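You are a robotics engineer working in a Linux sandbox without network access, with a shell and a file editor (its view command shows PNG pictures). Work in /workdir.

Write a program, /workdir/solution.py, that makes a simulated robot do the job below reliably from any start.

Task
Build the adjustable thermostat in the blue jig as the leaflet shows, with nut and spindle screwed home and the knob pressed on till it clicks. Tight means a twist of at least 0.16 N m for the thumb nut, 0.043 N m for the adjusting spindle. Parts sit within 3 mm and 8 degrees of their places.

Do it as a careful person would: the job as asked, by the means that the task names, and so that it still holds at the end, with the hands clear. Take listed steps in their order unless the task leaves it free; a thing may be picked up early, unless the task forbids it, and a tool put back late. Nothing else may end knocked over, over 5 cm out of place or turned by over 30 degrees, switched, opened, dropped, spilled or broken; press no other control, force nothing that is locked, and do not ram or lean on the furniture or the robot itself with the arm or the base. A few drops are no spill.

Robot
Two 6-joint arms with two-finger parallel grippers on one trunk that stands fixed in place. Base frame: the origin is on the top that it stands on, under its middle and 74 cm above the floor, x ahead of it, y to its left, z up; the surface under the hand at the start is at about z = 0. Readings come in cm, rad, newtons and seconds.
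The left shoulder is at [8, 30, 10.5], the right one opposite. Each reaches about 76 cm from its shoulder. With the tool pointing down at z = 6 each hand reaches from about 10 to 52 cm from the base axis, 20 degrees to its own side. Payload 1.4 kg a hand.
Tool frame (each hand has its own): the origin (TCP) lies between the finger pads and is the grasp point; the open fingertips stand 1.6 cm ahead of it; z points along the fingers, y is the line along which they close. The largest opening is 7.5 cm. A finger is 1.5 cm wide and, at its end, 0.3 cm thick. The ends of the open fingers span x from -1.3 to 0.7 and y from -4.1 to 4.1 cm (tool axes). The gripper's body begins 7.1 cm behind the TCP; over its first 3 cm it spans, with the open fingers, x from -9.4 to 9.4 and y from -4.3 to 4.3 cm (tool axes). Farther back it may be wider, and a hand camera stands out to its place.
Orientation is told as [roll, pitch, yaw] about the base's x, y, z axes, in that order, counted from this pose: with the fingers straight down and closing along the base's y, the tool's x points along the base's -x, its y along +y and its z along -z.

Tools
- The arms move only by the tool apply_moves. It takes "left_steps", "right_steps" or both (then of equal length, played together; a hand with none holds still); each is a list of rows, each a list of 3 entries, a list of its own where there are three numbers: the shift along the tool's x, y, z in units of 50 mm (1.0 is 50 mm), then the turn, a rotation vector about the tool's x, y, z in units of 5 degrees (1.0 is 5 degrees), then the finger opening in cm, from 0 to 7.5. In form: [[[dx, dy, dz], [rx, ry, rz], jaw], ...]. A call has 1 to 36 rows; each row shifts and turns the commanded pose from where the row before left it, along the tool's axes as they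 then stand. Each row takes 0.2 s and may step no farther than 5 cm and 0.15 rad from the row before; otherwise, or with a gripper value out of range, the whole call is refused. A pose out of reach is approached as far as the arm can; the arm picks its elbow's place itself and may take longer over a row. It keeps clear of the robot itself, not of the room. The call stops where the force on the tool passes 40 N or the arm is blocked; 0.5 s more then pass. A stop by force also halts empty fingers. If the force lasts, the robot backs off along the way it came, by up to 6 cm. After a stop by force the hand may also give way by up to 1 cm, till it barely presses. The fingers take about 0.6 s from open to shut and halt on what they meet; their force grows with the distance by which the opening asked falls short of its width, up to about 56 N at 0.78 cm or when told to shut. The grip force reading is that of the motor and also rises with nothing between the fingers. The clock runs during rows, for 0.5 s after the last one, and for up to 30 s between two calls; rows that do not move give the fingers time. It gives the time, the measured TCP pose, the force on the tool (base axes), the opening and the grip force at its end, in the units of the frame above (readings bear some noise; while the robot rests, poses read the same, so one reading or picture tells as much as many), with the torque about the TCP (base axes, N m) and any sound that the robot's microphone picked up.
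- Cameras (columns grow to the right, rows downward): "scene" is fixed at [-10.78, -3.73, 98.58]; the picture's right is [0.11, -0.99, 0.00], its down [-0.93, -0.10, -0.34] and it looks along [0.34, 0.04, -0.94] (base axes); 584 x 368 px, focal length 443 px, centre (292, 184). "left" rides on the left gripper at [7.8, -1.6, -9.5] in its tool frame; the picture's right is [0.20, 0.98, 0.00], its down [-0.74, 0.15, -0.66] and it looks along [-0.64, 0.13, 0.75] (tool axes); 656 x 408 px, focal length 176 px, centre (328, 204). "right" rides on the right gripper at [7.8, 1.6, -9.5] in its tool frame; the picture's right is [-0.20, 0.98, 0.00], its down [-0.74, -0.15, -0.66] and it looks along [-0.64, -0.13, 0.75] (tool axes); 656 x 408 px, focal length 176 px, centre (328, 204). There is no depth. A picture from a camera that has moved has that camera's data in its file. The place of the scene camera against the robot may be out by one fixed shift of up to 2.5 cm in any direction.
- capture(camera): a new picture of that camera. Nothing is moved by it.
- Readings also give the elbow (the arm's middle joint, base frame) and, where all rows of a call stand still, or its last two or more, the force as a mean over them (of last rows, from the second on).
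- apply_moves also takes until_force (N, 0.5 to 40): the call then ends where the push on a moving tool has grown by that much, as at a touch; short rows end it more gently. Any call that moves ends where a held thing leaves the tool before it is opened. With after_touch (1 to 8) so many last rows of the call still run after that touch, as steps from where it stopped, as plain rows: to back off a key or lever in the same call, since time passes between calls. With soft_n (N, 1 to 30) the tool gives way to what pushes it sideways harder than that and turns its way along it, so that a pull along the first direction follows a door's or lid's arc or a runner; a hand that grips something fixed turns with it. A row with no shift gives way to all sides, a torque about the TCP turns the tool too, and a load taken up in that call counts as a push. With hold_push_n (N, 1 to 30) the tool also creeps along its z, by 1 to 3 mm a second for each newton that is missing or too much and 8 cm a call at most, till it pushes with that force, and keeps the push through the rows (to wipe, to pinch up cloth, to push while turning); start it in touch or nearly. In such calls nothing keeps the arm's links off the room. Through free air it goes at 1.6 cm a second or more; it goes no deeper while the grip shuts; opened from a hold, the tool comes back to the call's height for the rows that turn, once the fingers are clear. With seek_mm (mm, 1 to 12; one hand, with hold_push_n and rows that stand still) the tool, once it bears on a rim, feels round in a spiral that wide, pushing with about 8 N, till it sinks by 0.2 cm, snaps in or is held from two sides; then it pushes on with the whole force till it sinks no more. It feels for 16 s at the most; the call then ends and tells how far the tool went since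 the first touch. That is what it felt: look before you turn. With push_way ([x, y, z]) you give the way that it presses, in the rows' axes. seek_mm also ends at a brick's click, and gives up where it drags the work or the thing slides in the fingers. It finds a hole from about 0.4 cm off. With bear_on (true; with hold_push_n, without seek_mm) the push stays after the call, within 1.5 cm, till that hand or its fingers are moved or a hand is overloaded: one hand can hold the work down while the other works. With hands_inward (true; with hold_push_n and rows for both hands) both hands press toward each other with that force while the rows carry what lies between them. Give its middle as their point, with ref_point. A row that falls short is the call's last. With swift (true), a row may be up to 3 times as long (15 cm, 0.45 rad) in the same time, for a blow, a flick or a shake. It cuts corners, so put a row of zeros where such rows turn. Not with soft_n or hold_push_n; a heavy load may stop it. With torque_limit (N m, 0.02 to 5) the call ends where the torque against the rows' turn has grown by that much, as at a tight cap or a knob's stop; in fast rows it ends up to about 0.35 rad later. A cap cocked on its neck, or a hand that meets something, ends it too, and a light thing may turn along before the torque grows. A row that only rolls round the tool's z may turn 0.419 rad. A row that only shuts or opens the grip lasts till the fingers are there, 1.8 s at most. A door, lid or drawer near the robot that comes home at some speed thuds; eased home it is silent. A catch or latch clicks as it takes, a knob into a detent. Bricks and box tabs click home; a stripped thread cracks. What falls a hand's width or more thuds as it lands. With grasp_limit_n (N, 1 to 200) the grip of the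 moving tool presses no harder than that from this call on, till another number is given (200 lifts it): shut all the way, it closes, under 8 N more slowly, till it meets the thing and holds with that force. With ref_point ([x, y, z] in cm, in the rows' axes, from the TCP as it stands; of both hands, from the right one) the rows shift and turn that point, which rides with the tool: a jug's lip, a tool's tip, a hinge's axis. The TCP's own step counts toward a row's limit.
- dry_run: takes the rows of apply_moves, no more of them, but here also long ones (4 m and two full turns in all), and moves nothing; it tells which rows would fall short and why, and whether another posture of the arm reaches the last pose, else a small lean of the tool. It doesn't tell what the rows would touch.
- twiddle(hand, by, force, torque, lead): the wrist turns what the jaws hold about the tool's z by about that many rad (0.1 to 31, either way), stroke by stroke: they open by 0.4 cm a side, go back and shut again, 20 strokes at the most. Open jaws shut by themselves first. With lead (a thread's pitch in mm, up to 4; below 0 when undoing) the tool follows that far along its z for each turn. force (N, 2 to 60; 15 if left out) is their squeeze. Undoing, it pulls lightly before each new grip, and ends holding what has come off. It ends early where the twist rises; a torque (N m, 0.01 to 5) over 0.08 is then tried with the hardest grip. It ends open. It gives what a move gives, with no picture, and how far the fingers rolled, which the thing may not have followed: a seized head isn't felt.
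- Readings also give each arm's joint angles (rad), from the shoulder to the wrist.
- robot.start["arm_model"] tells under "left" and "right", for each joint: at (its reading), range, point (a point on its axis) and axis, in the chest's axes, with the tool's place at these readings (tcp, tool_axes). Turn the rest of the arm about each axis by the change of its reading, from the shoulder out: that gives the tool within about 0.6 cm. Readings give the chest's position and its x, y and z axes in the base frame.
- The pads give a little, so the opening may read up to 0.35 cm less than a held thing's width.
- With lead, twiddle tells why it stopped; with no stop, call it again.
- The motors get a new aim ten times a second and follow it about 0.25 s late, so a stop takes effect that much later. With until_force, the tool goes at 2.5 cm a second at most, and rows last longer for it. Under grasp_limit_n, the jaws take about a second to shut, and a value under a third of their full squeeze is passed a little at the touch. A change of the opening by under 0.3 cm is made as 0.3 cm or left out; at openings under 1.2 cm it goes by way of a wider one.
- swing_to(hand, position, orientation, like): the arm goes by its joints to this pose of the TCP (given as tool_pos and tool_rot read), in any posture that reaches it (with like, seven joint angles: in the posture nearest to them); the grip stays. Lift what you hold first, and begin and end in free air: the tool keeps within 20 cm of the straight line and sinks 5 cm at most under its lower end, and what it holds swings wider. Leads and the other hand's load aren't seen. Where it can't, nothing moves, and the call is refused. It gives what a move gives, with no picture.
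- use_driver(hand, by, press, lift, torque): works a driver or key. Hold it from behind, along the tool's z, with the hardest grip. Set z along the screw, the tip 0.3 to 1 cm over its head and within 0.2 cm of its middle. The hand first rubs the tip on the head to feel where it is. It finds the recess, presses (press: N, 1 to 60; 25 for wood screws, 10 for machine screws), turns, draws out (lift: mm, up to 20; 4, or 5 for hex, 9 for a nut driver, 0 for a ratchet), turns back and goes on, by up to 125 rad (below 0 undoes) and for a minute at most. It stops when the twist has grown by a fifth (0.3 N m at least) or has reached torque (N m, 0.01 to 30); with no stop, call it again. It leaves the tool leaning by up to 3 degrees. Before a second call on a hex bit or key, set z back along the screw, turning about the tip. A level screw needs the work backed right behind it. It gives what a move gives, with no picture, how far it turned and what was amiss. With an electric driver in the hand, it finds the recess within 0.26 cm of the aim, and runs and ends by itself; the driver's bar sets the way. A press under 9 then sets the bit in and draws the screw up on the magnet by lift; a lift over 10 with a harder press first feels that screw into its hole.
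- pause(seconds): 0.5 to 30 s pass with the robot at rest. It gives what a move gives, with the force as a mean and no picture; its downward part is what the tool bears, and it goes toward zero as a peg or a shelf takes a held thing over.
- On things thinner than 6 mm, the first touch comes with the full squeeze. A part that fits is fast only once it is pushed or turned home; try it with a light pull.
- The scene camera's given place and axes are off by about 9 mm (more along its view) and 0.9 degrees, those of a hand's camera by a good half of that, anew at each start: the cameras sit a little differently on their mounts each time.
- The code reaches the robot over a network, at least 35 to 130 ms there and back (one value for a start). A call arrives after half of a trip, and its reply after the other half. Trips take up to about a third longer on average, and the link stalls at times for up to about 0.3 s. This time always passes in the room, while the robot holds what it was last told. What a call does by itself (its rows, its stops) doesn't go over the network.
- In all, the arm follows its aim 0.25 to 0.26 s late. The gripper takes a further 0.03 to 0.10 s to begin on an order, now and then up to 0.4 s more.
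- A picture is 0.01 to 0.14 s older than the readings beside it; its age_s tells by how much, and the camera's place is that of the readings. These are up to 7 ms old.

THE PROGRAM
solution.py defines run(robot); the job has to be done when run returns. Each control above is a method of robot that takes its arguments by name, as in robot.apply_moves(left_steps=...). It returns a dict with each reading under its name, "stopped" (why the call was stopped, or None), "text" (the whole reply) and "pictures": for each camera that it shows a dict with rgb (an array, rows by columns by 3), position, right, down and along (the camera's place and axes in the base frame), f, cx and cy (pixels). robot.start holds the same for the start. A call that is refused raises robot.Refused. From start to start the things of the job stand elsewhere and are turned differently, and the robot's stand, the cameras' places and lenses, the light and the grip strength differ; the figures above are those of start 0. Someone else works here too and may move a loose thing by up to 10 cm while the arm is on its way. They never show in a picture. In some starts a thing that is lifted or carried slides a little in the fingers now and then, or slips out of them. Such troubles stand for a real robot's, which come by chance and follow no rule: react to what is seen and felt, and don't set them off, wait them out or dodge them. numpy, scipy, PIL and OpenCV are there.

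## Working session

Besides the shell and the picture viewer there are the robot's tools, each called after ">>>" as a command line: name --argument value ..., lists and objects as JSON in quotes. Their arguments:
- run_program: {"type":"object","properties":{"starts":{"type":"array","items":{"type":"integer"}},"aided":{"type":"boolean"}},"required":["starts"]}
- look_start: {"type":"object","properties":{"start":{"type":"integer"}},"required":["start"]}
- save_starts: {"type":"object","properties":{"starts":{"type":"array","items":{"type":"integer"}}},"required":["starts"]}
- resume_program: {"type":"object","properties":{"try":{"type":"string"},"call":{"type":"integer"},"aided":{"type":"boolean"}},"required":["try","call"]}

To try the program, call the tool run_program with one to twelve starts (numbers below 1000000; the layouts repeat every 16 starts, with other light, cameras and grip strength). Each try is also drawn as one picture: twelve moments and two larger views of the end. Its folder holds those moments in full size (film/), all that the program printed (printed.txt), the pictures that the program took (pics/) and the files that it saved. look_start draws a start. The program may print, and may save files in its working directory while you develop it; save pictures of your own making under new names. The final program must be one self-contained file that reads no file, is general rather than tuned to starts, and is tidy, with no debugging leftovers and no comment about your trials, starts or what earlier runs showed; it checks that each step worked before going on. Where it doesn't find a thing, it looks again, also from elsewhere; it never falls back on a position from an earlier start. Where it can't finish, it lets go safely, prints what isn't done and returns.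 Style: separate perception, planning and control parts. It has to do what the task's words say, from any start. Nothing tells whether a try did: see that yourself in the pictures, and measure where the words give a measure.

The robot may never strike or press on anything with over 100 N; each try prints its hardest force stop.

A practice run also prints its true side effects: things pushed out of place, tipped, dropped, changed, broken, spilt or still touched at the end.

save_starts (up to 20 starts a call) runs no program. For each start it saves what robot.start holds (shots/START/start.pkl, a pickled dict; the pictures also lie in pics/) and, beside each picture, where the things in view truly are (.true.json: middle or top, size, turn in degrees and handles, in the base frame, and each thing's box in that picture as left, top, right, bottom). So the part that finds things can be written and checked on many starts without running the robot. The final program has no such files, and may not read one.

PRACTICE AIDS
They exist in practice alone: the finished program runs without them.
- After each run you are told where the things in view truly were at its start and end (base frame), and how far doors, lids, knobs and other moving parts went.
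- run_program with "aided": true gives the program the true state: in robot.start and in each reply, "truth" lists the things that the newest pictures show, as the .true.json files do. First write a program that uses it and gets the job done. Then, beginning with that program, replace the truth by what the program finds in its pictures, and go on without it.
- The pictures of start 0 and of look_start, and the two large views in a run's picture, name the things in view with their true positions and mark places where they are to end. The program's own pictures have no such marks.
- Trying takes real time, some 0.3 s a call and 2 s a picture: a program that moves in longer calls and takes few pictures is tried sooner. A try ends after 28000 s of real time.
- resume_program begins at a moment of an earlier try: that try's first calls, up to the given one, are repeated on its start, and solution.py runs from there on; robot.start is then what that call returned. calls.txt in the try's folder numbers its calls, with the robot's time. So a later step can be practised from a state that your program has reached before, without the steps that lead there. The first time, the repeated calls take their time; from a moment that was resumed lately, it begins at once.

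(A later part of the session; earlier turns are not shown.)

```bash
cd /workdir && cat src/e_kinematics.py src/f_arm.py src/g_scene.py
```

```text
from c_fit import *
# =============================================================================
# Control: an arm's kinematics
# =============================================================================

def turns_about(axis, angles):
    """Rotation matrices about one axis, for an array of angles."""
    cross = np.cross(np.eye(3), axis)
    angles = np.asarray(angles)[..., None, None]
    return np.eye(3) + np.sin(angles) * cross + (1 - np.cos(angles)) * (cross @ cross)


class Kinematics:
    """Base yaw, three parallel pitch joints, wrist bend and wrist roll; all methods take arrays."""
    JOINTS = [0, 1, 3, 4, 5, 6]

    def __init__(self, model, chest):
        self.at, self.range, points, axes = (np.array(model[key], float)[self.JOINTS]
                                             for key in ("at", "range", "point", "axis"))
        self.points, self.axes = points + chest, unit(axes)
        self.tool = pose(np.add(model["tcp"], chest), Rotation.from_matrix(np.transpose(model["tool_axes"])).as_matrix())
        straight = self.at + np.arcsin(self.axes[5] @ self.axes[1]) * np.eye(6)[4]
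        self.points, self.axes = self.joints(straight)
        self.tool, self.at = self.tool_pose(straight), straight
        self.wrist = self.points[5] + self.axes[5] * ((self.points[4] - self.points[5]) @ self.axes[5])

    def links(self, q):
        """How each link is displaced from the reference posture."""
        q = np.asarray(q, float)
        result, total = [], np.eye(4)
        for j in range(6):
            step = np.zeros(q.shape[:-1] + (4, 4))
            step[..., :3, :3] = turns_about(self.axes[j], q[..., j] - self.at[j])
            step[..., :3, 3], step[..., 3, 3] = self.points[j] - step[..., :3, :3] @ self.points[j], 1
            total = total @ step
            result.append(total)
        return np.stack(result, -3)

    def tool_pose(self, q):
        return self.links(q)[..., 5, :, :] @ self.tool

    def joints(self, q):
        """A point on each joint's axis, and the axes."""
        links = self.links(q)
        turned = [np.einsum("...jab,jb->...ja", links[..., :3, :3], v) for v in (self.points, self.axes)]
        return turned[0] + links[..., :3, 3], turned[1]

    def jacobian(self, q, point):
        """Shift of a point on the tool, and its turn, for each joint's turn (base axes)."""
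        points, axes = self.joints(q)
        return np.c_[np.cross(axes, point - points), axes].T

    def solve(self, poses):
        """Joint angles for tool poses, and how far they stay from their limits (negative: beyond)."""
        displaced = poses @ inverse(self.tool)
        wrist = displaced[..., :3, :3] @ self.wrist + displaced[..., :3, 3] - self.points[0]
        outward = np.cross(self.axes[1], UP)
        yaw = np.arctan2(wrist @ np.cross(self.axes[0], outward), wrist @ outward)
        back = turns_about(self.axes[0], -yaw)
        basis = self.axes[[4, 1, 5]]
        m = basis @ back @ displaced[..., :3, :3] @ basis.T
        pitch = np.arctan2(m[..., 0, 2], m[..., 2, 2])
        bend, roll = np.arcsin(np.clip(-m[..., 1, 2], -1, 1)), np.arctan2(m[..., 1, 0], m[..., 1, 1])
        flat = UP + 1j * outward
        shoulder, elbow, knuckle = self.points[1:4] @ flat
        aim = ((back @ wrist[..., None])[..., 0] + self.points[0]) @ flat - shoulder
        aim = aim + np.exp(1j * pitch) * (knuckle - self.wrist @ flat)
        upper, lower = elbow - shoulder, knuckle - elbow
        cosine = (np.abs(aim) ** 2 - abs(upper) ** 2 - abs(lower) ** 2) / (2 * abs(upper * lower))
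        fold = np.arccos(np.clip(cosine, -1, 1)) - np.angle(lower / upper)
        lift = np.angle(aim / (upper + np.exp(1j * fold) * lower))
        q = self.at + np.stack([yaw, lift, fold, pitch - lift - fold, bend, roll], -1)
        margin = np.minimum(q - self.range[:, 0], self.range[:, 1] - q).min(-1)
        return q, np.minimum(margin, 0.93 - np.abs(cosine))
from e_kinematics import *
# =============================================================================
# Control: moving the soft arms
# =============================================================================

# Friction holds each joint till its command lies some way off.  A command that goes past that
# dead zone for one row and comes back makes a fine step; a longer move is led by the drag.
DEAD_ZONE = np.array([11.0, 29.5, 21.4, 15.2, 18.0, 17.7]) * 1e-3
PULSE_GAIN = np.array([0.76, 0.89, 0.79, 0.59, 0.61, 0.6])
DRAG = np.array([8.5, 19.0, 13.0, 11.5, 13.0, 12.5]) * 1e-3
SAG = np.array([0.0, 2.5, 2.3, 0.0, 0.0, 0.0]) * 1e-3
SCATTER = np.array([2.5, 3.2, 2.8, 1.8, 1.8, 1.5]) * 1e-3
PLAY = np.array([3.3, 0.5, 0.5, 1.5, 2.4, 0.5]) * 1e-3
STIFFNESS = np.array([80.0, 80.0, 80.0, 10.0, 10.0, 10.0])      # N m for each rad
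JOINT_SETS = np.array(list(itertools.product((0, 1), repeat=6)))[1:]

# What parts the true arm from the readings: joint offsets, flex per N m, the base's shift and tilt.
USUAL_FAULTS = np.r_[np.zeros(9), 0.01, 0.01, 0.01, np.zeros(6)]
FAULT_SPREAD = np.r_[np.full(6, 0.028), 0, 0.002, 0.003, 0.006, 0.006, 0.006, np.full(3, 0.3), 0.018, 0.018, 0.005]
HAND_BALLS = np.array([(0, 0, 0, 2.6), (-1.2, 0, -2.5, 2.7), (-3, 0, -5, 3.4), (-4.4, 2, -8, 4.0), (-4.4, -2, -8, 4.0),
                       (-4.4, 0, -12.5, 4.3), (-4.4, 0, -16.6, 4.3), (8.4, 0, -10.4, 2.8), (3, 0, -13, 1.8)])
BALL_RADII = np.r_[HAND_BALLS[:, 3], 5.2, np.full(6, 4.0), np.full(5, 4.8), 7.0, 7.0]
OWN_BASE = slice(-7, None)
MAX_GAP = 7.5


class Setback(Exception):
    """A step did not work as planned."""


class Balk(Setback):
    """The robot would not go the way that it was told."""


@functools.cache
def hand_points(gap):
    """Points on the edges of a hand with its fingers so far apart (tool frame)."""
    fingers = [np.vstack([shape.edges[::4, :3], shape.pieces[0].corners]) + [0, side * gap / 2, 0]
               for shape, side in zip(FINGERS, (1, -1))]
    return np.vstack(fingers + [SHAPES[name].edges[:, :3] for name in ("palm", "stalk")])


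class Arm:
    """One arm: where its hand truly is, and how to bring it elsewhere."""

    def __init__(self, rig, side):
        start, self.belief = rig.robot.start, rig.belief
        self.rig, self.side = rig, side
        self.kinematics = Kinematics(start["arm_model"][side], start["chest position"])
        self.command = self._reading(start)
        self.q, self.jaw, self.load = self.kinematics.solve(self.command)[0], MAX_GAP, None
        self.dead_zone = np.array([DEAD_ZONE, DEAD_ZONE])
        self.faults = self.belief.reset(Numbers(USUAL_FAULTS), np.diag(FAULT_SPREAD ** 2))
        self.hand = self.belief.reset(Frame(self.hand_pose(self.q)), spread(0.1, 0.005))
        self.belief.mix(self.hand, 1.0, self.faults, self._fault_rates(self.q))
        mount = inverse(self.command) @ camera_pose(start["pictures"][side])
        self.camera = self.belief.reset(Frame(mount, self.hand), spread(0.4, 0.007))
        self.fingers = [Frame(np.eye(4), self.hand, shape, "finger") for shape in FINGERS]
        self.body = [Frame(np.eye(4), self.hand, SHAPES[name]) for name in ("palm", "stalk")]
        self.links = [Frame(np.eye(4), None, SHAPES["link"]) for _ in range(2)]
        self.foot = Frame(pose(self.kinematics.points[0] * [1, 1, 0]), None, SHAPES["foot"])
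        self.absorb(start)

    # ---- the true arm ----

    def _reading(self, reply):
        turned = Rotation.from_euler("xyz", reply[self.side + "_tool_rot"]).as_matrix()
        return pose(reply[self.side + "_tool_pos"], turned @ TOOL_DOWN)

    def _weight_torques(self, q):
        """What the weight of the links beyond each joint puts on it, in N m."""
        points, axes = self.kinematics.joints(q)
        hand = carry_all(self.kinematics.tool_pose(q), np.array([[-3.5, 0, -10.0]]))
        centres = np.concatenate([(points[..., 1:3, :] + points[..., 2:4, :]) / 2, points[..., 4:5, :], hand], -2)
        weights = np.array([0.12, 0.1, 0.05, 0.09]) * (np.arange(6)[:, None] < [2, 3, 4, 6])
        levers = weights @ centres - weights.sum(1)[:, None] * points
        return (np.cross(UP, levers) * axes).sum(-1)

    def _bend(self, q):
        return self.faults.local[:6] + self.faults.local[6:12] * self._weight_torques(q)

    def _base(self):
        foot = self.kinematics.points[0]
        return pose(foot + self.faults.local[12:15], self.faults.local[15:]) @ pose(-foot)

    def _fault_rates(self, q):
        """The hand's twist for each unit of each fault."""
        tool = self.kinematics.tool_pose(q + self._bend(q))
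        joints = self.kinematics.jacobian(q + self._bend(q), tool[:3, 3])
        joints = np.kron(np.eye(2), tool[:3, :3].T) @ joints
        return np.c_[joints, joints * self._weight_torques(q), twist_rates(pose(-self.kinematics.points[0]) @ tool)]

    def hand_pose(self, q):
        """Where the hand truly is at these joint readings."""
        return self._base() @ self.kinematics.tool_pose(q + self._bend(q))

    def posture(self, hand_poses):
        """Joint readings that put the hand there, and their margin to the joints' limits."""
        true, margin = self.kinematics.solve(inverse(self._base()) @ hand_poses)
        q, limits = true - self._bend(true), self.kinematics.range
        return q, np.minimum(margin, np.minimum(q - limits[:, 0], limits[:, 1] - q).min(-1))

    def balls(self, q):
        """Centres of balls of BALL_RADII that cover the whole arm."""
        points = self.kinematics.joints(q)[0]
        shares = np.linspace(0, 1, 6)[:, None]
        links = [points[..., j:j + 1, :] * (1 - shares) + points[..., j - 1:j, :] * shares for j in (3, 2)]
        return np.concatenate([carry_all(self.hand_pose(q), HAND_BALLS[:, :3]), points[..., 4:5, :], links[0],
                               links[1][..., 1:, :], points[..., :1, :] - np.outer([0, 4], UP)], -2)

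    @property
    def solids(self):
        return [*self.fingers, *self.body, *self.links, self.foot]

    def solids_at(self, hand):
        """The hand's solids and its load, were the hand at this pose."""
        riders = [*self.fingers, *self.body] + [self.load] * bool(self.load)
        return [Frame(hand @ rider.local, None, rider.shape) for rider in riders]

    def absorb(self, reply):
        """Follows a reading; the hand's own error fades as the posture changes."""
        q = self.kinematics.solve(self._reading(reply))[0]
        step = np.abs(q - self.q)
        keep = np.exp(-np.linalg.norm(step) / 0.25)
        residue, before = twist_between(self.hand_pose(self.q), self.hand.local), self._fault_rates(self.q)
        self.q, self.hand.local, rates = q, self.hand_pose(q), self._fault_rates(q)
        self.hand.nudge(keep * residue)
        self.belief.mix(self.hand, keep, self.faults, rates - keep * before)
        play = rates[:, :6] * np.minimum(0.7 * step, 1.3 * PLAY)
        self.belief.widen(self.hand, (1 - keep ** 2) * spread(0.1, 0.005) + play @ play.T + spread(0.004, 0.0004))
        self.gap = max(reply[self.side + "_finger_gap"], 0.0)
        for finger, side in zip(self.fingers, (1, -1)):
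            finger.local = pose((0, side * self.gap / 2, 0))
        points = self.kinematics.joints(q)[0]
        for link, start, end in zip(self.links, points[1:3], points[2:4]):
            link.local = pose(start, unit(np.cross(UP, end - start)) * np.arccos(unit(end - start)[2]))

    def view(self):
        return View(self.rig.robot.capture(camera=self.side)["pictures"][self.side], self.camera)

    # ---- moves ----

    def _rows(self, postures):
        poses = [self.command, *self.kinematics.tool_pose(np.array(postures))]
        twists = [twist_between(a, b) for a, b in zip(poses, poses[1:])]
        return [[(t[:3] / 5).tolist(), (np.degrees(t[3:]) / 5).tolist(), float(self.jaw)] for t in twists]

    def _send(self, postures, **options):
        """Commands these joint angles, one row each."""
        for first in range(0, len(postures), 36):
            batch = postures[first:first + 36]
            reply = self.rig.ask("apply_moves", **{self.side + "_steps": self._rows(batch)}, **options)
            self.command = self.kinematics.tool_pose(batch[-1])
            if reply["stopped"]:
                self.relax()
                raise Setback(f"the {self.side} arm was stopped: {reply['stopped']}")
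            if "short" in reply["text"]:
                self.relax()
                raise Balk(f"the {self.side} arm fell short")
        return reply

    def relax(self):
        """Sets the command to where the arm is, so that it presses on nothing."""
        here = self.kinematics.tool_pose(self.q - SAG)
        self.rig.ask("swing_to", hand=self.side, position=here[:3, 3].tolist(),
                     orientation=Rotation.from_matrix(here[:3, :3] @ TOOL_DOWN).as_euler("xyz").tolist())
        self.command, self.dead_zone = here, np.array([DEAD_ZONE, DEAD_ZONE])

    def objection(self, postures):
        """What the robot itself has against going through these postures, if anything."""
        text = self.rig.robot.dry_run(**{self.side + "_steps": self._rows(postures)})["text"]
        return text if "short" in text else ""

    def glide(self, postures, pace=3.0):
        """Goes through the postures along straight lines in joint space, at most `pace` cm a row."""
        commands = []
        for start, end in zip([self.q, *postures], postures):
            line = self.kinematics.tool_pose(np.linspace(start, end, 9))
            length = np.linalg.norm(np.diff(line[:, :3, 3], axis=0), axis=1).max() * 8
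            swing = np.linalg.norm(turn_of(np.swapaxes(line[:-1, :3, :3], 1, 2) @ line[1:, :3, :3]), axis=1).max() * 8
            count = int(1.25 * max(length / pace, swing / 0.1)) + 1
            shares = np.arange(1, count + 1) / count
            shares = shares - np.sin(2 * np.pi * shares) / (8 * np.pi)
            lead = DRAG * np.clip((end - start) / 0.002, -1, 1) - SAG
            commands += [start + share * (end - start) + lead for share in (*shares, 1.0)]
        self._send([*commands, commands[-1], postures[-1] - SAG])
        if len(commands) > 12:
            self.relax()

    def led(self, postures):
        """Commands that take the arm through closely spaced postures, one row each."""
        return postures + DRAG * np.clip(np.gradient(postures, axis=0) / 0.002, -1, 1) - SAG

    def yielding(self, postures, point, force):
        """How far the joints give way in each posture under a downward push on the point."""
        return np.array([self.kinematics.jacobian(q, point)[2] * -force / 100 / STIFFNESS for q in postures])

    def trace(self, commands):
        """Follows the commands without a halt; gives the twist about the vertical at their end."""
        return self._send([*commands], swift=True)[self.side + "_wrist_torque"][2]

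    def push(self, point, force, posture):
        """Bears down on a point with this force, which the joints yield about this posture."""
        now, goal = self.kinematics.solve(self.command)[0], posture + self.yielding([posture], point, force)[0] - SAG
        return self._send([*np.linspace(now, goal, 5)[1:], goal, goal])["text"]

    def _pulse(self, step):
        start, ways = self.q, ((step > 0).astype(int), np.arange(6))
        self._send([start + np.sign(step) * self.dead_zone[ways] + step / PULSE_GAIN - SAG, start + step - SAG])
        lacking = np.clip(np.sign(step) * (start + step - self.q), -0.004, 0.004) / PULSE_GAIN
        self.dead_zone[ways] = np.clip(self.dead_zone[ways] + 0.3 * lacking, 0.6 * DEAD_ZONE, 1.45 * DEAD_ZONE)

    def _best_step(self, frame, axes, miss, tolerance):
        """The joint step, by as few joints as will do, that is likeliest to end within the tolerance."""
        rates = np.kron(np.eye(2), axes.T) @ self.kinematics.jacobian(self.q, frame.place) / tolerance[:, None]
        used, lacking = rates * JOINT_SETS[:, None, :], miss / tolerance
        normal = np.swapaxes(used, 1, 2) @ used + np.diag(1e-4 * (rates ** 2).sum(0) + 1e-6)
        steps = np.linalg.solve(normal, (lacking @ used)[..., None])[..., 0]
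        left = np.abs(steps @ rates.T - lacking)
        scatter = np.sqrt(JOINT_SETS * (SCATTER ** 2 + (0.08 * steps) ** 2) @ rates.T ** 2 + 0.02)
        chance = np.log(ndtr((1 - left) / scatter) - ndtr((-1 - left) / scatter) + 1e-30).sum(1)
        return steps[(chance - 0.25 * (left ** 2).sum(1)).argmax()]

    def settle(self, frame, goal, tolerance, tries=8):
        """Brings a frame that rides on the hand to the goal, within a tolerance in the goal's axes."""
        for _ in range(tries):
            miss = miss_of(frame, goal)
            if (np.abs(miss) < tolerance).all():
                return True
            step = self._best_step(frame, goal[:3, :3], miss, tolerance)
            if np.abs(step).max() < 0.025:
                self._pulse(step)
            else:
                self.glide([self.q + step], pace=0.6)
        return bool((np.abs(miss_of(frame, goal)) < tolerance).all())

    def open(self, gap):
        self.jaw = min(gap, MAX_GAP)
        self._send([self.q - SAG])

    def shut(self, force):
        self.jaw = 0.0
        self._send([self.q - SAG] * 3, grasp_limit_n=force)


def miss_of(frame, goal):
    """The shift and turn, in the goal's axes, that the frame lacks."""
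    return -twist_between(goal, frame.world)


class Rig:
    """The robot with both its arms, which follow every reading."""

    def __init__(self, robot, belief):
        self.robot, self.belief = robot, belief
        self.arms = [Arm(self, side) for side in ("left", "right")]

    def ask(self, control, **arguments):
        try:
            reply = getattr(self.robot, control)(**arguments)
        except self.robot.Refused as refusal:
            raise Balk(f"the robot refused a move: {refusal}") from None
        for arm in self.arms:
            arm.absorb(reply)
        return reply

    def other(self, arm):
        return self.arms[1 - self.arms.index(arm)]
from f_arm import *
from d_find import *
# =============================================================================
# Perception: the scene
# =============================================================================

class Scene:
    """Everything that is known to be on the table, kept up to date from pictures."""

    def __init__(self, robot):
        self.belief = Belief()
        self.rig = Rig(robot, self.belief)
        self.fixtures, self.parts, self.leaflets = {}, [], []
        self.to_strangers = np.zeros(CELLS.shape[:2])      # till it has been seen, anything may stand anywhere
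        self.trunk = Frame(np.eye(4), None, SHAPES["trunk"])

    @property
    def things(self):
        return [*self.fixtures.values(), *self.parts]

    @property
    def robot_solids(self):
        return [self.trunk] + [solid for arm in self.rig.arms for solid in arm.solids]

    def add_part(self, name, where):
        part = Frame(where, None, SHAPES[name], name)
        self.parts.append(part)
        self.rest(part, where, 0.2, 0.07)
        if name not in (*ROUND, "tube", "bracket"):
            self.belief.widen(part, spread((0, 0, 0.03), (0.02, 0.02, 0)))
        return part

    def rest(self, part, where, shift, angle, parent=None):
        """Notes that the part lies level there, give or take so much sideways and about the vertical."""
        part.put(where, parent)
        spun = part.name in ROUND and tilt_of(where) < 0.5
        self.belief.reset(part, spread((shift, shift, 0.015), (0.004, 0.004, 1e-4 if spun else angle)), np.eye(3))

    # ---- following things ----

    def _fit(self, views):
        sightings = []
        for view in views:
            back = inverse(view.camera.world)
            near = [thing for thing in self.things for middle in [carry(back, thing.middle)]
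                    if middle[2] > -thing.shape.radius and np.linalg.norm(middle) < 20 + 4 * thing.shape.radius]
            sightings.append((view, near or list(self.fixtures.values())))
        return Fit(self.belief, sightings, self.things + self.leaflets + self.robot_solids)

    def _refit(self, views, before, fit, suspects, doubt, witnesses):
        """Tries the fit anew with more doubt about the suspects, and keeps it if the witnesses show better."""
        first = self.belief.snapshot()
        self.belief.restore(before)
        for frame in suspects:
            self.belief.widen(frame, doubt, frame.parent.world[:3, :3] if frame.parent else None)
        second = self._fit(views)
        if second.match(*witnesses) > fit.match(*witnesses) + 0.08:
            return second
        self.belief.restore(first)
        return fit

    def fit(self, views):
        """Brings the belief in line with these views of the present moment."""
        before, fixtures = self.belief.snapshot(), list(self.fixtures.values())
        fit = self._fit(views)
        astray = [contour.view.camera.parent for contour in fit.contours
                  for found, count in [contour.tally(fixtures)] if count > 50 and found < 0.65 * count]
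        if astray:
            fit = self._refit(views, before, fit, astray, spread(0.4, 0.02), fixtures)
        for part in filter(None, (arm.load for arm in self.rig.arms)):
            if fit.seen(part) > 8 and self.shown(fit, part) < 0.65:
                fit = self._refit(views, before, fit, [part], spread((0.3, 0.02, 0.3), (0.03, 0.15, 0.03)), [part])
        return fit

    def look(self, *arms):
        return self.fit([arm.view() for arm in arms])

    @staticmethod
    def shown(fit, part):
        return fit.match(part) / CLARITY.get(part.name, 1.0)

    def fit_fingers(self, arm):
        """Finds how the camera sits on its hand from the fingers' outline."""
        return Fit(self.belief, [(arm.view(), arm.fingers)], arm.body).match(*arm.fingers)

    # ---- finding things ----

    def keep_view(self, arm):
        """A frozen view whose camera stays in the belief, so that it can be fitted later."""
        view = arm.view().freeze(self.robot_solids)
        self.belief.reset(view.camera, spread(0.0, 0.0))
        self.belief.mix(view.camera, 0.0, arm.hand, twist_rates(arm.camera.local))
        self.belief.mix(view.camera, 1.0, arm.camera, np.eye(6))
        return view

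    def still(self, arm):
        view = arm.view()
        self.fit([view])
        return Still(view.freeze(self.robot_solids), [*self.fixtures.values(), *self.leaflets])

    def find_scenery(self, views):
        """Finds the fixtures and the leaflets in kept views; the arms' faults come out with them."""
        fixtures = {name: Frame(np.eye(4), None, SHAPES[name], name) for name in LEVELS}
        for fixture in fixtures.values():
            self.belief.reset(fixture, spread((2, 2, 1e-3), (1e-4, 1e-4, 0.05)))
        before = self.belief.snapshot()
        for _ in range(4):
            found = find_fixtures([Still(view) for view in views])
            if len(found) < len(fixtures):
                break
            self.belief.covariance = before[0].copy()
            for name, where in found.items():
                fixtures[name].put(where)
            fit = Fit(self.belief, [(view, list(fixtures.values())) for view in views])
            if min(fit.match(fixture) for fixture in fixtures.values()) > 0.78:
                self.fixtures, self.leaflets = fixtures, find_leaflets([Still(view) for view in views])
                return True
        self.belief.restore(before)
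        return False

    def identify(self, stills, name, attitudes, area):
        """Adds the part where the stills show it best; gives it, or None, and places that need a closer look."""
        for still in stills:
            still.blot_out(self.parts)
        places = resting_places(area, list(self.fixtures.values()), SHAPES[name].radius < 2)
        guesses = guess_part(stills, name, attitudes, places, self.things + self.leaflets)
        if not guesses or guesses[0].score < LIKELY:
            return None, [guess.where for guess in guesses[:2] if guess.score > 0.6 * LIKELY]
        best = guesses[0]
        rivals = [guess.where for guess in guesses[1:3] if guess.score > best.score - 0.12
                  and (name != "spacer" or np.linalg.norm(twist_between(guess.where, best.where)[:3]) < 2)]
        return self.add_part(name, best.where), [best.where, *rivals] if rivals or best.score < SURE else []

    def note_strangers(self, stills):
        for still in stills:
            still.blot_out(self.parts)
        self.to_strangers = distances_to(find_strangers(stills, self.things + self.leaflets))
```

```bash
cd /workdir && cat src/h_plan.py; cat t13.py
```

```text
from g_scene import *
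# =============================================================================
# Planning: grips, viewpoints and routes
# =============================================================================

Grip = collections.namedtuple("Grip", "hand width lean")
Transfer = collections.namedtuple("Transfer", "merit arm hold width goal")

ALONG, ACROSS, QUARTERS = (0, np.pi), (np.pi / 2, -np.pi / 2), np.arange(4) * np.pi / 2
ANY_TURN = np.arange(24) * np.pi / 12
# Where the pads may meet each part: x, z, how far the fingertips reach past that, the width, the hand's yaws.
CONTACTS = {
    "bracket": [(STUD_X, 2.3, 0.8, 0.49, QUARTERS), (3.3, 2.1, 0.7, 1.2, ALONG), (3.3, 2.1, 0.7, 0.69, ACROSS)],
    "bimetal": [(x, 0.06, 0.3, 1.38 - 0.054 * x, ALONG) for x in (1.9, 2.2, 2.5)] + [(0.3, 0.06, 0.3, 1.8, ALONG)],
    "copper": [(x, 0.06, 0.28, 1.8, ALONG) for x in (0.0, 0.3, 0.55)],
    "brass": [(x, 0.06, 0.28, 1.8, ALONG) for x in (0.15, 0.4, 0.65)],
    "bridge": [(x, 0.1, 0.3, 1.8, ALONG) for x in (2.2, 2.5, 2.8, 3.1, 3.4)],
    "tube": [(0, 1.55, 0.5, 0.85, (0,))], "pin": [(0, 1.0, 0.33, 0.4, (0,))],
    "spacer": [(0, 0.42, 0.33, 2.21, (0,))], "ring": [(0, 0.25, 0.25, 2.42, (0,))],
    "washer": [(0, 0.09, 0.1, 1.41, (0,))], "nut": [(0, 0.9, 0.42, 2.4, (0,))],
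    "knob": [(0, 0.9, 0.6, 2.56, (0,))], "spindle": [(0, 2.5, 0.42, 1.8, (0,))],
}
PAD_PLACE = {"nut": 0.0, "spindle": 0.0, "knob": 0.0, "pin": 0.4, "tube": 0.25}      # along the tool's x
PARKED = np.array([0.0, -0.5, 2.2, 0.05, np.pi / 2, 0.0])
LEANS = (0.0, 0.17, -0.17, 0.35, -0.35, 0.52, -0.52)
STEEP_LEANS = tuple(sign * np.pi / 36 * k for k in range(9, 15) for sign in (1, -1))
FLAT_LEANS = tuple(sign * np.pi / 2 + lean for lean in LEANS for sign in (1, -1))
SPARE_GAP = 0.8       # how much wider than a part the fingers open
ROUTE_MARGIN = 1.5
STRANGER_HEIGHT = 9.5       # how tall things are taken to be that do not belong to the kit


def raised(poses, height):
    return pose(height * UP) @ poses


def turns_of(name):
    """The turns about its axis that leave a part as it was."""
    return ANY_TURN if name in ROUND else QUARTERS if name == "tube" else np.zeros(1)


def finger_room(points, gap):
    """How near points in the tool frame come to the fingers."""
    return min(shape.distance(points - [0, side * gap / 2, 0], 1.0).min(initial=1.0)
               for shape, side in zip(FINGERS, (1, -1)))


def in_sight(solids, eye, points):
    """Which of the points none of the solids hides from the eye."""
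    return first_hits(solids, eye, unit(points - eye))[0] > np.linalg.norm(points - eye, axis=1) - 0.3


@functools.cache
def grips_for(name, leans):
    """Hand poses in the part's frame at which the fingers meet nothing but the contact."""
    grips = []
    for (x, z, bite, width, yaws), lean in itertools.product(CONTACTS[name], leans):
        middle = PAD_PLACE.get(name, 0.12)
        to_low_corner = 0.0 if name == "spindle" else -0.35 * np.clip(lean / 0.3, -1, 1)
        for yaw in yaws:
            hand = pose((x, 0, z), turn(yaw * UP) @ turn((0, lean, 0)) @ TOOL_DOWN)
            hand = hand @ pose((-middle - to_low_corner, 0, bite - TIP))
            if finger_room(carry(inverse(hand), SHAPES[name].edges[:, :3]), width + 0.1) > 0:
                grips.append(Grip(hand, width, lean))
    return grips


class Planner:
    """Finds postures and routes that keep the arms clear of the table, its things and each other."""

    def __init__(self, scene):
        self.scene, self.random = scene, np.random.default_rng(1)

    # ---- room ----

    def _gaps(self, points, things, within):
        """Each point's distance from the table and the things, up to a limit."""
        flat = points.reshape(-1, 3)
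        beside, above = at_cells(self.scene.to_strangers, flat), flat[:, 2] - STRANGER_HEIGHT
        gaps = np.minimum(np.minimum(flat[:, 2], within), np.hypot(beside, np.maximum(above, 0)) - 0.5)
        tree = cKDTree(flat, balanced_tree=False, compact_nodes=False)
        for thing in things:
            near = tree.query_ball_point(thing.middle, thing.shape.radius + within)
            if near:
                gaps[near] = np.minimum(gaps[near], thing.shape.distance(carry(inverse(thing.world), flat[near]), within))
        return gaps.reshape(points.shape[:-1])

    def _arm_room(self, arm, postures, company=None):
        """The room around the arm's links, with the other arm as it is or in each posture of `company`."""
        balls, other = arm.balls(postures), self.scene.rig.other(arm)
        hand, links = slice(len(HAND_BALLS) + 1), slice(len(HAND_BALLS), OWN_BASE.start)

        def apart(first, first_radii, second, second_radii):
            distance = np.linalg.norm(first[..., :, None, :] - second[..., None, :, :], axis=-1)
            return (distance - first_radii[:, None] - second_radii).min((-1, -2))
        return np.min([(self._gaps(balls[..., links, :], self.scene.leaflets, 8.0) - BALL_RADII[links]).min(-1),
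                       (np.linalg.norm(balls[..., :2], axis=-1) - BALL_RADII).min(-1) - 4.0,
                       apart(balls[..., hand, :], BALL_RADII[hand], balls[..., OWN_BASE, :], BALL_RADII[OWN_BASE]),
                       *(apart(balls, BALL_RADII, other.balls(q), BALL_RADII) for q in company or [other.q])], axis=0)

    def _things(self, but=None):
        held = [arm.load for arm in self.scene.rig.arms]
        return [thing for thing in self.scene.things + self.scene.leaflets if thing is not but and thing not in held]

    def room(self, arm, postures):
        """The room around the arm, its hand and its load in each posture."""
        points = hand_points(np.ceil(arm.gap * 2) / 2)[::2]
        if arm.load:
            points = np.vstack([points, carry(arm.load.local, arm.load.shape.edges[::12, :3])])
        gaps = self._gaps(carry_all(arm.hand_pose(postures), points), self._things(), 2 * ROUTE_MARGIN)
        return np.minimum(gaps.min(-1), self._arm_room(arm, postures))

    def _hand_room(self, hand, gap, things):
        """The room around a hand at work; parts of it that are far from the tips need more."""
        points = hand_points(round(gap, 1))
        outer = (self._gaps(carry(hand, points), things, 2.0) - 0.06 * (TIP - points[:, 2])).min()
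        near = [carry(inverse(hand) @ thing.world, thing.shape.edges[::2, :3]) for thing in things
                if np.linalg.norm(thing.middle - hand[:3, 3]) < thing.shape.radius + 7]
        return min(outer, finger_room(np.vstack(near), gap)) if near else outer

    # ---- grips ----

    def stance(self, arm, grip, part, places, rise):
        """The best of the part's poses to work at with this grip, as (merit, pose), or None."""
        hands, things, best = places @ grip.hand, self._things(part), None
        postures, margins = arm.posture(np.array([hands, raised(hands, rise)]))
        ease = np.minimum(margins.min(0), 0.3) - 0.04 * np.abs(postures[0, :, 5])
        level = np.abs(hands[:, 2, 1]) < 0.1 + (tilt_of(places[0]) < 1)
        usable = np.flatnonzero((margins.min(0) > 0.045) & level & (hands[:, 2, 2] < -0.3))
        if len(usable):
            ease[usable] += 0.1 * np.minimum(self._arm_room(arm, postures[:, usable], [PARKED]).min(0) - 1.5, 0) * 4
        for k in sorted(usable, key=lambda k: -ease[k]):
            if ease[k] < -0.6 or (best and ease[k] + 0.8 < best[0] + 0.02):
                break
            touching, hovering = (self._hand_room(raised(hands[k], lift), grip.width + SPARE_GAP, things)
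                                  for lift in (0.0, 0.5))
            sights = carry(places[k], part.shape.edges[::8, :3])
            seen = in_sight(things, carry(hands[k], arm.camera.local[:3, 3]), sights).mean()
            merit = ease[k] + 1.5 * min(touching, 0.2) + min(hovering, 0.5) - 0.5 * (1 - seen)
            if touching > -0.09 and hovering > 0.12 and (best is None or merit > best[0]):
                best = (merit, places[k])
        return best

    def transfer(self, part, start, goal, rise):
        """The best way to take the part from its start to the goal in one grip, or None."""
        turns = np.array([pose(rotation=angle) for angle in turns_of(part.name)])
        lying = sum(tilt_of(where) > 1 for where in (start, goal))
        leans, best = (LEANS, STEEP_LEANS, FLAT_LEANS)[lying], None
        for grip, arm in itertools.product(grips_for(part.name, leans), self.scene.rig.arms):
            awkward = 0.8 * abs(abs(grip.lean) - lying * np.pi / 4)
            if best and 2.2 - awkward < best.merit:
                continue
            pick = self.stance(arm, grip, part, start @ turns, 2.0)
            place = pick and self.stance(arm, grip, part, goal @ turns, rise)
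            if place and (best is None or pick[0] + place[0] - awkward > best.merit):
                spin = inverse(start) @ pick[1]
                best = Transfer(pick[0] + place[0] - awkward, arm, spin @ grip.hand, grip.width, place[1] @ inverse(spin))
        return best

    def free_spots(self, part, attitude, near):
        """Poses of the part on the open table, roughly in the order of their distance from a point."""
        rest = stencil(part.name, attitude).rest
        rest = pose(-carry(rest, part.shape.middle) * [1, 1, 0]) @ rest
        taken = footprint([*self._things(part), self.scene.trunk]) | (self.scene.to_strangers < 3)
        cells = CELLS[~grown(taken, part.shape.radius + 2.5) & (CELLS[..., 0] > 10) & (CELLS[..., 0] < 45)]
        order = np.argsort(np.linalg.norm(cells - near[:2], axis=1) * self.random.uniform(1, 4, len(cells)))
        return (pose((*cell, 0), self.random.uniform(-np.pi, np.pi)) @ rest for cell in cells[order[:40]])

    def relay(self, part, goal, rise):
        """A transfer to a spot on the table from which a second one reaches the goal, or None."""
        attitude, options = "lying" if tilt_of(part.world) > 1 else "upright", []
        for spot in self.free_spots(part, attitude, (2 * goal[:3, 3] + part.place) / 3):
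            second = self.transfer(part, spot, goal, rise)
            first = second and self.transfer(part, part.world, spot, 2.0)
            if first:
                options.append((first.merit + 2 * second.merit, first))
            if len(options) > 2:
                break
        return max(options, key=lambda option: option[0])[1] if options else None

    def stroke(self, hand):
        """The arm that can best roll round this upright hand's axis, and the hand's turns in a clockwise stroke."""
        options = []
        for arm in self.scene.rig.arms:
            outward = hand[:2, 3] - arm.foot.place[:2]
            angles = yaw_of(hand @ pose(rotation=TOOL_DOWN)) - np.arctan2(*outward[::-1]) + np.linspace(-1.9, 1.9, 17)
            turns = np.array([pose(rotation=angle) for angle in angles])
            margins = arm.posture(np.array([hand @ turns, raised(hand @ turns, 1.0)]))[1].min(0)
            options.append((np.minimum(margins, 0.3).sum() - 10 * (margins.min() < 0.04), arm, turns))
        return max(options, key=lambda option: option[0])[1:]

    # ---- viewpoints ----

    def viewpoint(self, arm, sights, distances, elevations, merit=None, company=()):
        """A route to a posture from which the arm's camera sees these points well, or None.

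        `company` are poses that the other hand is going to take meanwhile."""
        count, uniform, target, other = 12000, self.random.uniform, sights.mean(0), self.scene.rig.other(arm)
        azimuth, elevation = uniform(-np.pi, np.pi, count), uniform(*elevations, count)
        towards = np.c_[np.cos(elevation) * np.cos(azimuth), np.cos(elevation) * np.sin(azimuth), np.sin(elevation)]
        eyes = target + towards * uniform(*distances, count)[:, None]
        leans = Rotation.from_rotvec(self.random.normal(0, 0.45, (count, 3)) * [1, 1, 0]).as_matrix()
        cameras = np.tile(np.eye(4), (count, 1, 1))
        cameras[:, :3, :3] = leans @ turns_about(UP, uniform(-np.pi, np.pi, count)) @ TOOL_DOWN @ arm.camera.local[:3, :3]
        cameras[:, :3, 3] = eyes
        x, y, depth = np.einsum("na,nab->bn", target - eyes, cameras[:, :3, :3])
        postures, margins = arm.posture(cameras @ inverse(arm.camera.local))
        framed = (np.abs(x) < 1.2 * depth) & (np.abs(y) < 0.75 * depth)
        past_hand = (y < -0.4 * depth) | (np.abs(x) > (0.75 + 0.04 * arm.gap) * depth + 0.55 * y)
        usable = np.flatnonzero(framed & past_hand & (margins > 0.06))
        worth = -0.05 * np.linalg.norm(eyes - target, axis=1) - 0.03 * depth - 0.08 * np.abs(postures - arm.q).max(1)
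        worth = worth + (merit(towards) if merit else 0)
        theirs = [other.q] + [other.posture(hand)[0] for hand in company]
        usable = usable[self._arm_room(arm, postures[usable], theirs) > ROUTE_MARGIN]
        usable = usable[np.argsort(-worth[usable])[:400]]
        usable = usable[self.room(arm, postures[usable]) > ROUTE_MARGIN][:60] if len(usable) else usable
        standing = self._things() + [self.scene.trunk, *other.links, other.foot]
        moments = [standing + other.solids_at(hand) for hand in company or [other.hand.world]]
        for k in usable:
            local, own = carry(inverse(cameras[k]), sights), arm.solids_at(cameras[k] @ inverse(arm.camera.local))
            shown = (np.abs(local[:, :2]) < [1.6, 1.0] * local[:, 2:]).all(1) & in_sight(own, eyes[k], sights)
            worth[k] += 3.0 * np.mean([shown & in_sight(solids, eyes[k], sights) for solids in moments])
        for k in usable[np.argsort(-worth[usable])[:8]]:
            if "no clear posture" not in arm.objection(postures[k:k + 1]):
                route = self.route(arm, postures[k], 15)
                if route:
                    return route
        return None

    # ---- routes ----

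    def _is_clear(self, arm, stations):
        legs = [np.linspace(a, b, int(np.abs(b - a) @ [45, 45, 35, 25, 20, 12] / 2.0) + 2) for a, b in zip(stations, stations[1:])]
        postures = np.vstack(legs)
        tips = arm.hand_pose(postures)[:, :3, 3]
        room = self.room(arm, postures)
        needed = ROUTE_MARGIN
        for end in (0, -1):
            needed = np.minimum(needed, min(0.7 * room[end], room[end] - 0.1) + 0.15 * np.linalg.norm(tips - tips[end], axis=1))
        return (room >= needed).all() and not arm.objection(postures[np.linspace(1, len(postures) - 1, 24).astype(int)])

    def route(self, arm, goal, tries=150):
        """Postures that lead the arm to the goal posture: straight, over the top, or by a random way."""
        start, back, limits = arm.q, -np.eye(6)[1], arm.kinematics.range
        routes = [[goal]] + [[start + back * lift] * (lift > 0) + [goal + back * sink] * (sink > 0) + [goal]
                             for lift, sink in itertools.product((0, 0.12, 0.25, 0.45), repeat=2) if lift + sink]
        routes.sort(key=lambda route: np.linalg.norm(np.diff([start, *route], axis=0), axis=1).sum())
        for size in np.linspace(0.15, 0.7, tries):
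            lift, sink = self.random.choice((0.1, 0.25), 2)
            way = (start + goal) / 2 + back * 0.4 + self.random.normal(0, size, 6)
            routes.append([start + back * lift, way, goal + back * sink, goal])
        for route in routes:
            inside = all(((limits[:, 0] + 0.04 < q) & (q < limits[:, 1] - 0.04)).all() for q in route[:-1])
            if inside and self._is_clear(arm, [start, *route]):
                return route
        return None
from harness import *
import re
model,chest,out=pickle.load(open('runs/023_start3/dry.pkl','rb'))
job,_,_=load('runs/022_start3/ck_0.pkl')
arms={a.side:a for a in job.rig.arms}
for a in arms.values(): a.faults.local=np.zeros(18)
print(collections.Counter(re.sub(r'[\d.]+','',t.split('(')[1].split(';')[0]) if 'short' in t else 'ok' for _,_,t in out))
pos,neg=[],[]
for side,ps,t in out:
    k=len(ps)
    if 'short' in t:
        k=int(re.search(r'row (\d+)',t).group(1))-1
        if 'body' in t.split('(')[1].split(';')[0] and k>6: pos.append((side,ps[k],ps[k-1]))
    neg+=[(side,p) for p in ps[6:k]]
def feats(side,q):
    a=arms[side]; b=a.balls(q); h=slice(len(HAND_BALLS)+1)
    own=np.linalg.norm(b[...,h,None,:]-b[...,None,OWN_BASE,:],axis=-1)-BALL_RADII[h,None]-BALL_RADII[OWN_BASE]
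    trunk=np.linalg.norm(b[...,:2],axis=-1)-BALL_RADII-4
    return own,trunk
if __name__=='__main__':
  print(len(pos),len(neg))
  c=collections.defaultdict(list)
  for side,q,q0 in pos:
    own,tr=feats(side,q)
    if own.min()<tr.min(): c[np.unravel_index(own.argmin(),own.shape)].append(own.min())
    else: c[('t',tr.argmin())].append(tr.min())
  for k,v in sorted(c.items(),key=str): print([str(x) for x in k],len(v),np.percentile(v,[0,25,50,75,100]).round(1))
  n=np.array([min(f.min() for f in feats(s,q)) for s,q in neg[::5]]); print('neg',np.percentile(n,[0,1,5,10,25,50]).round(1))
```

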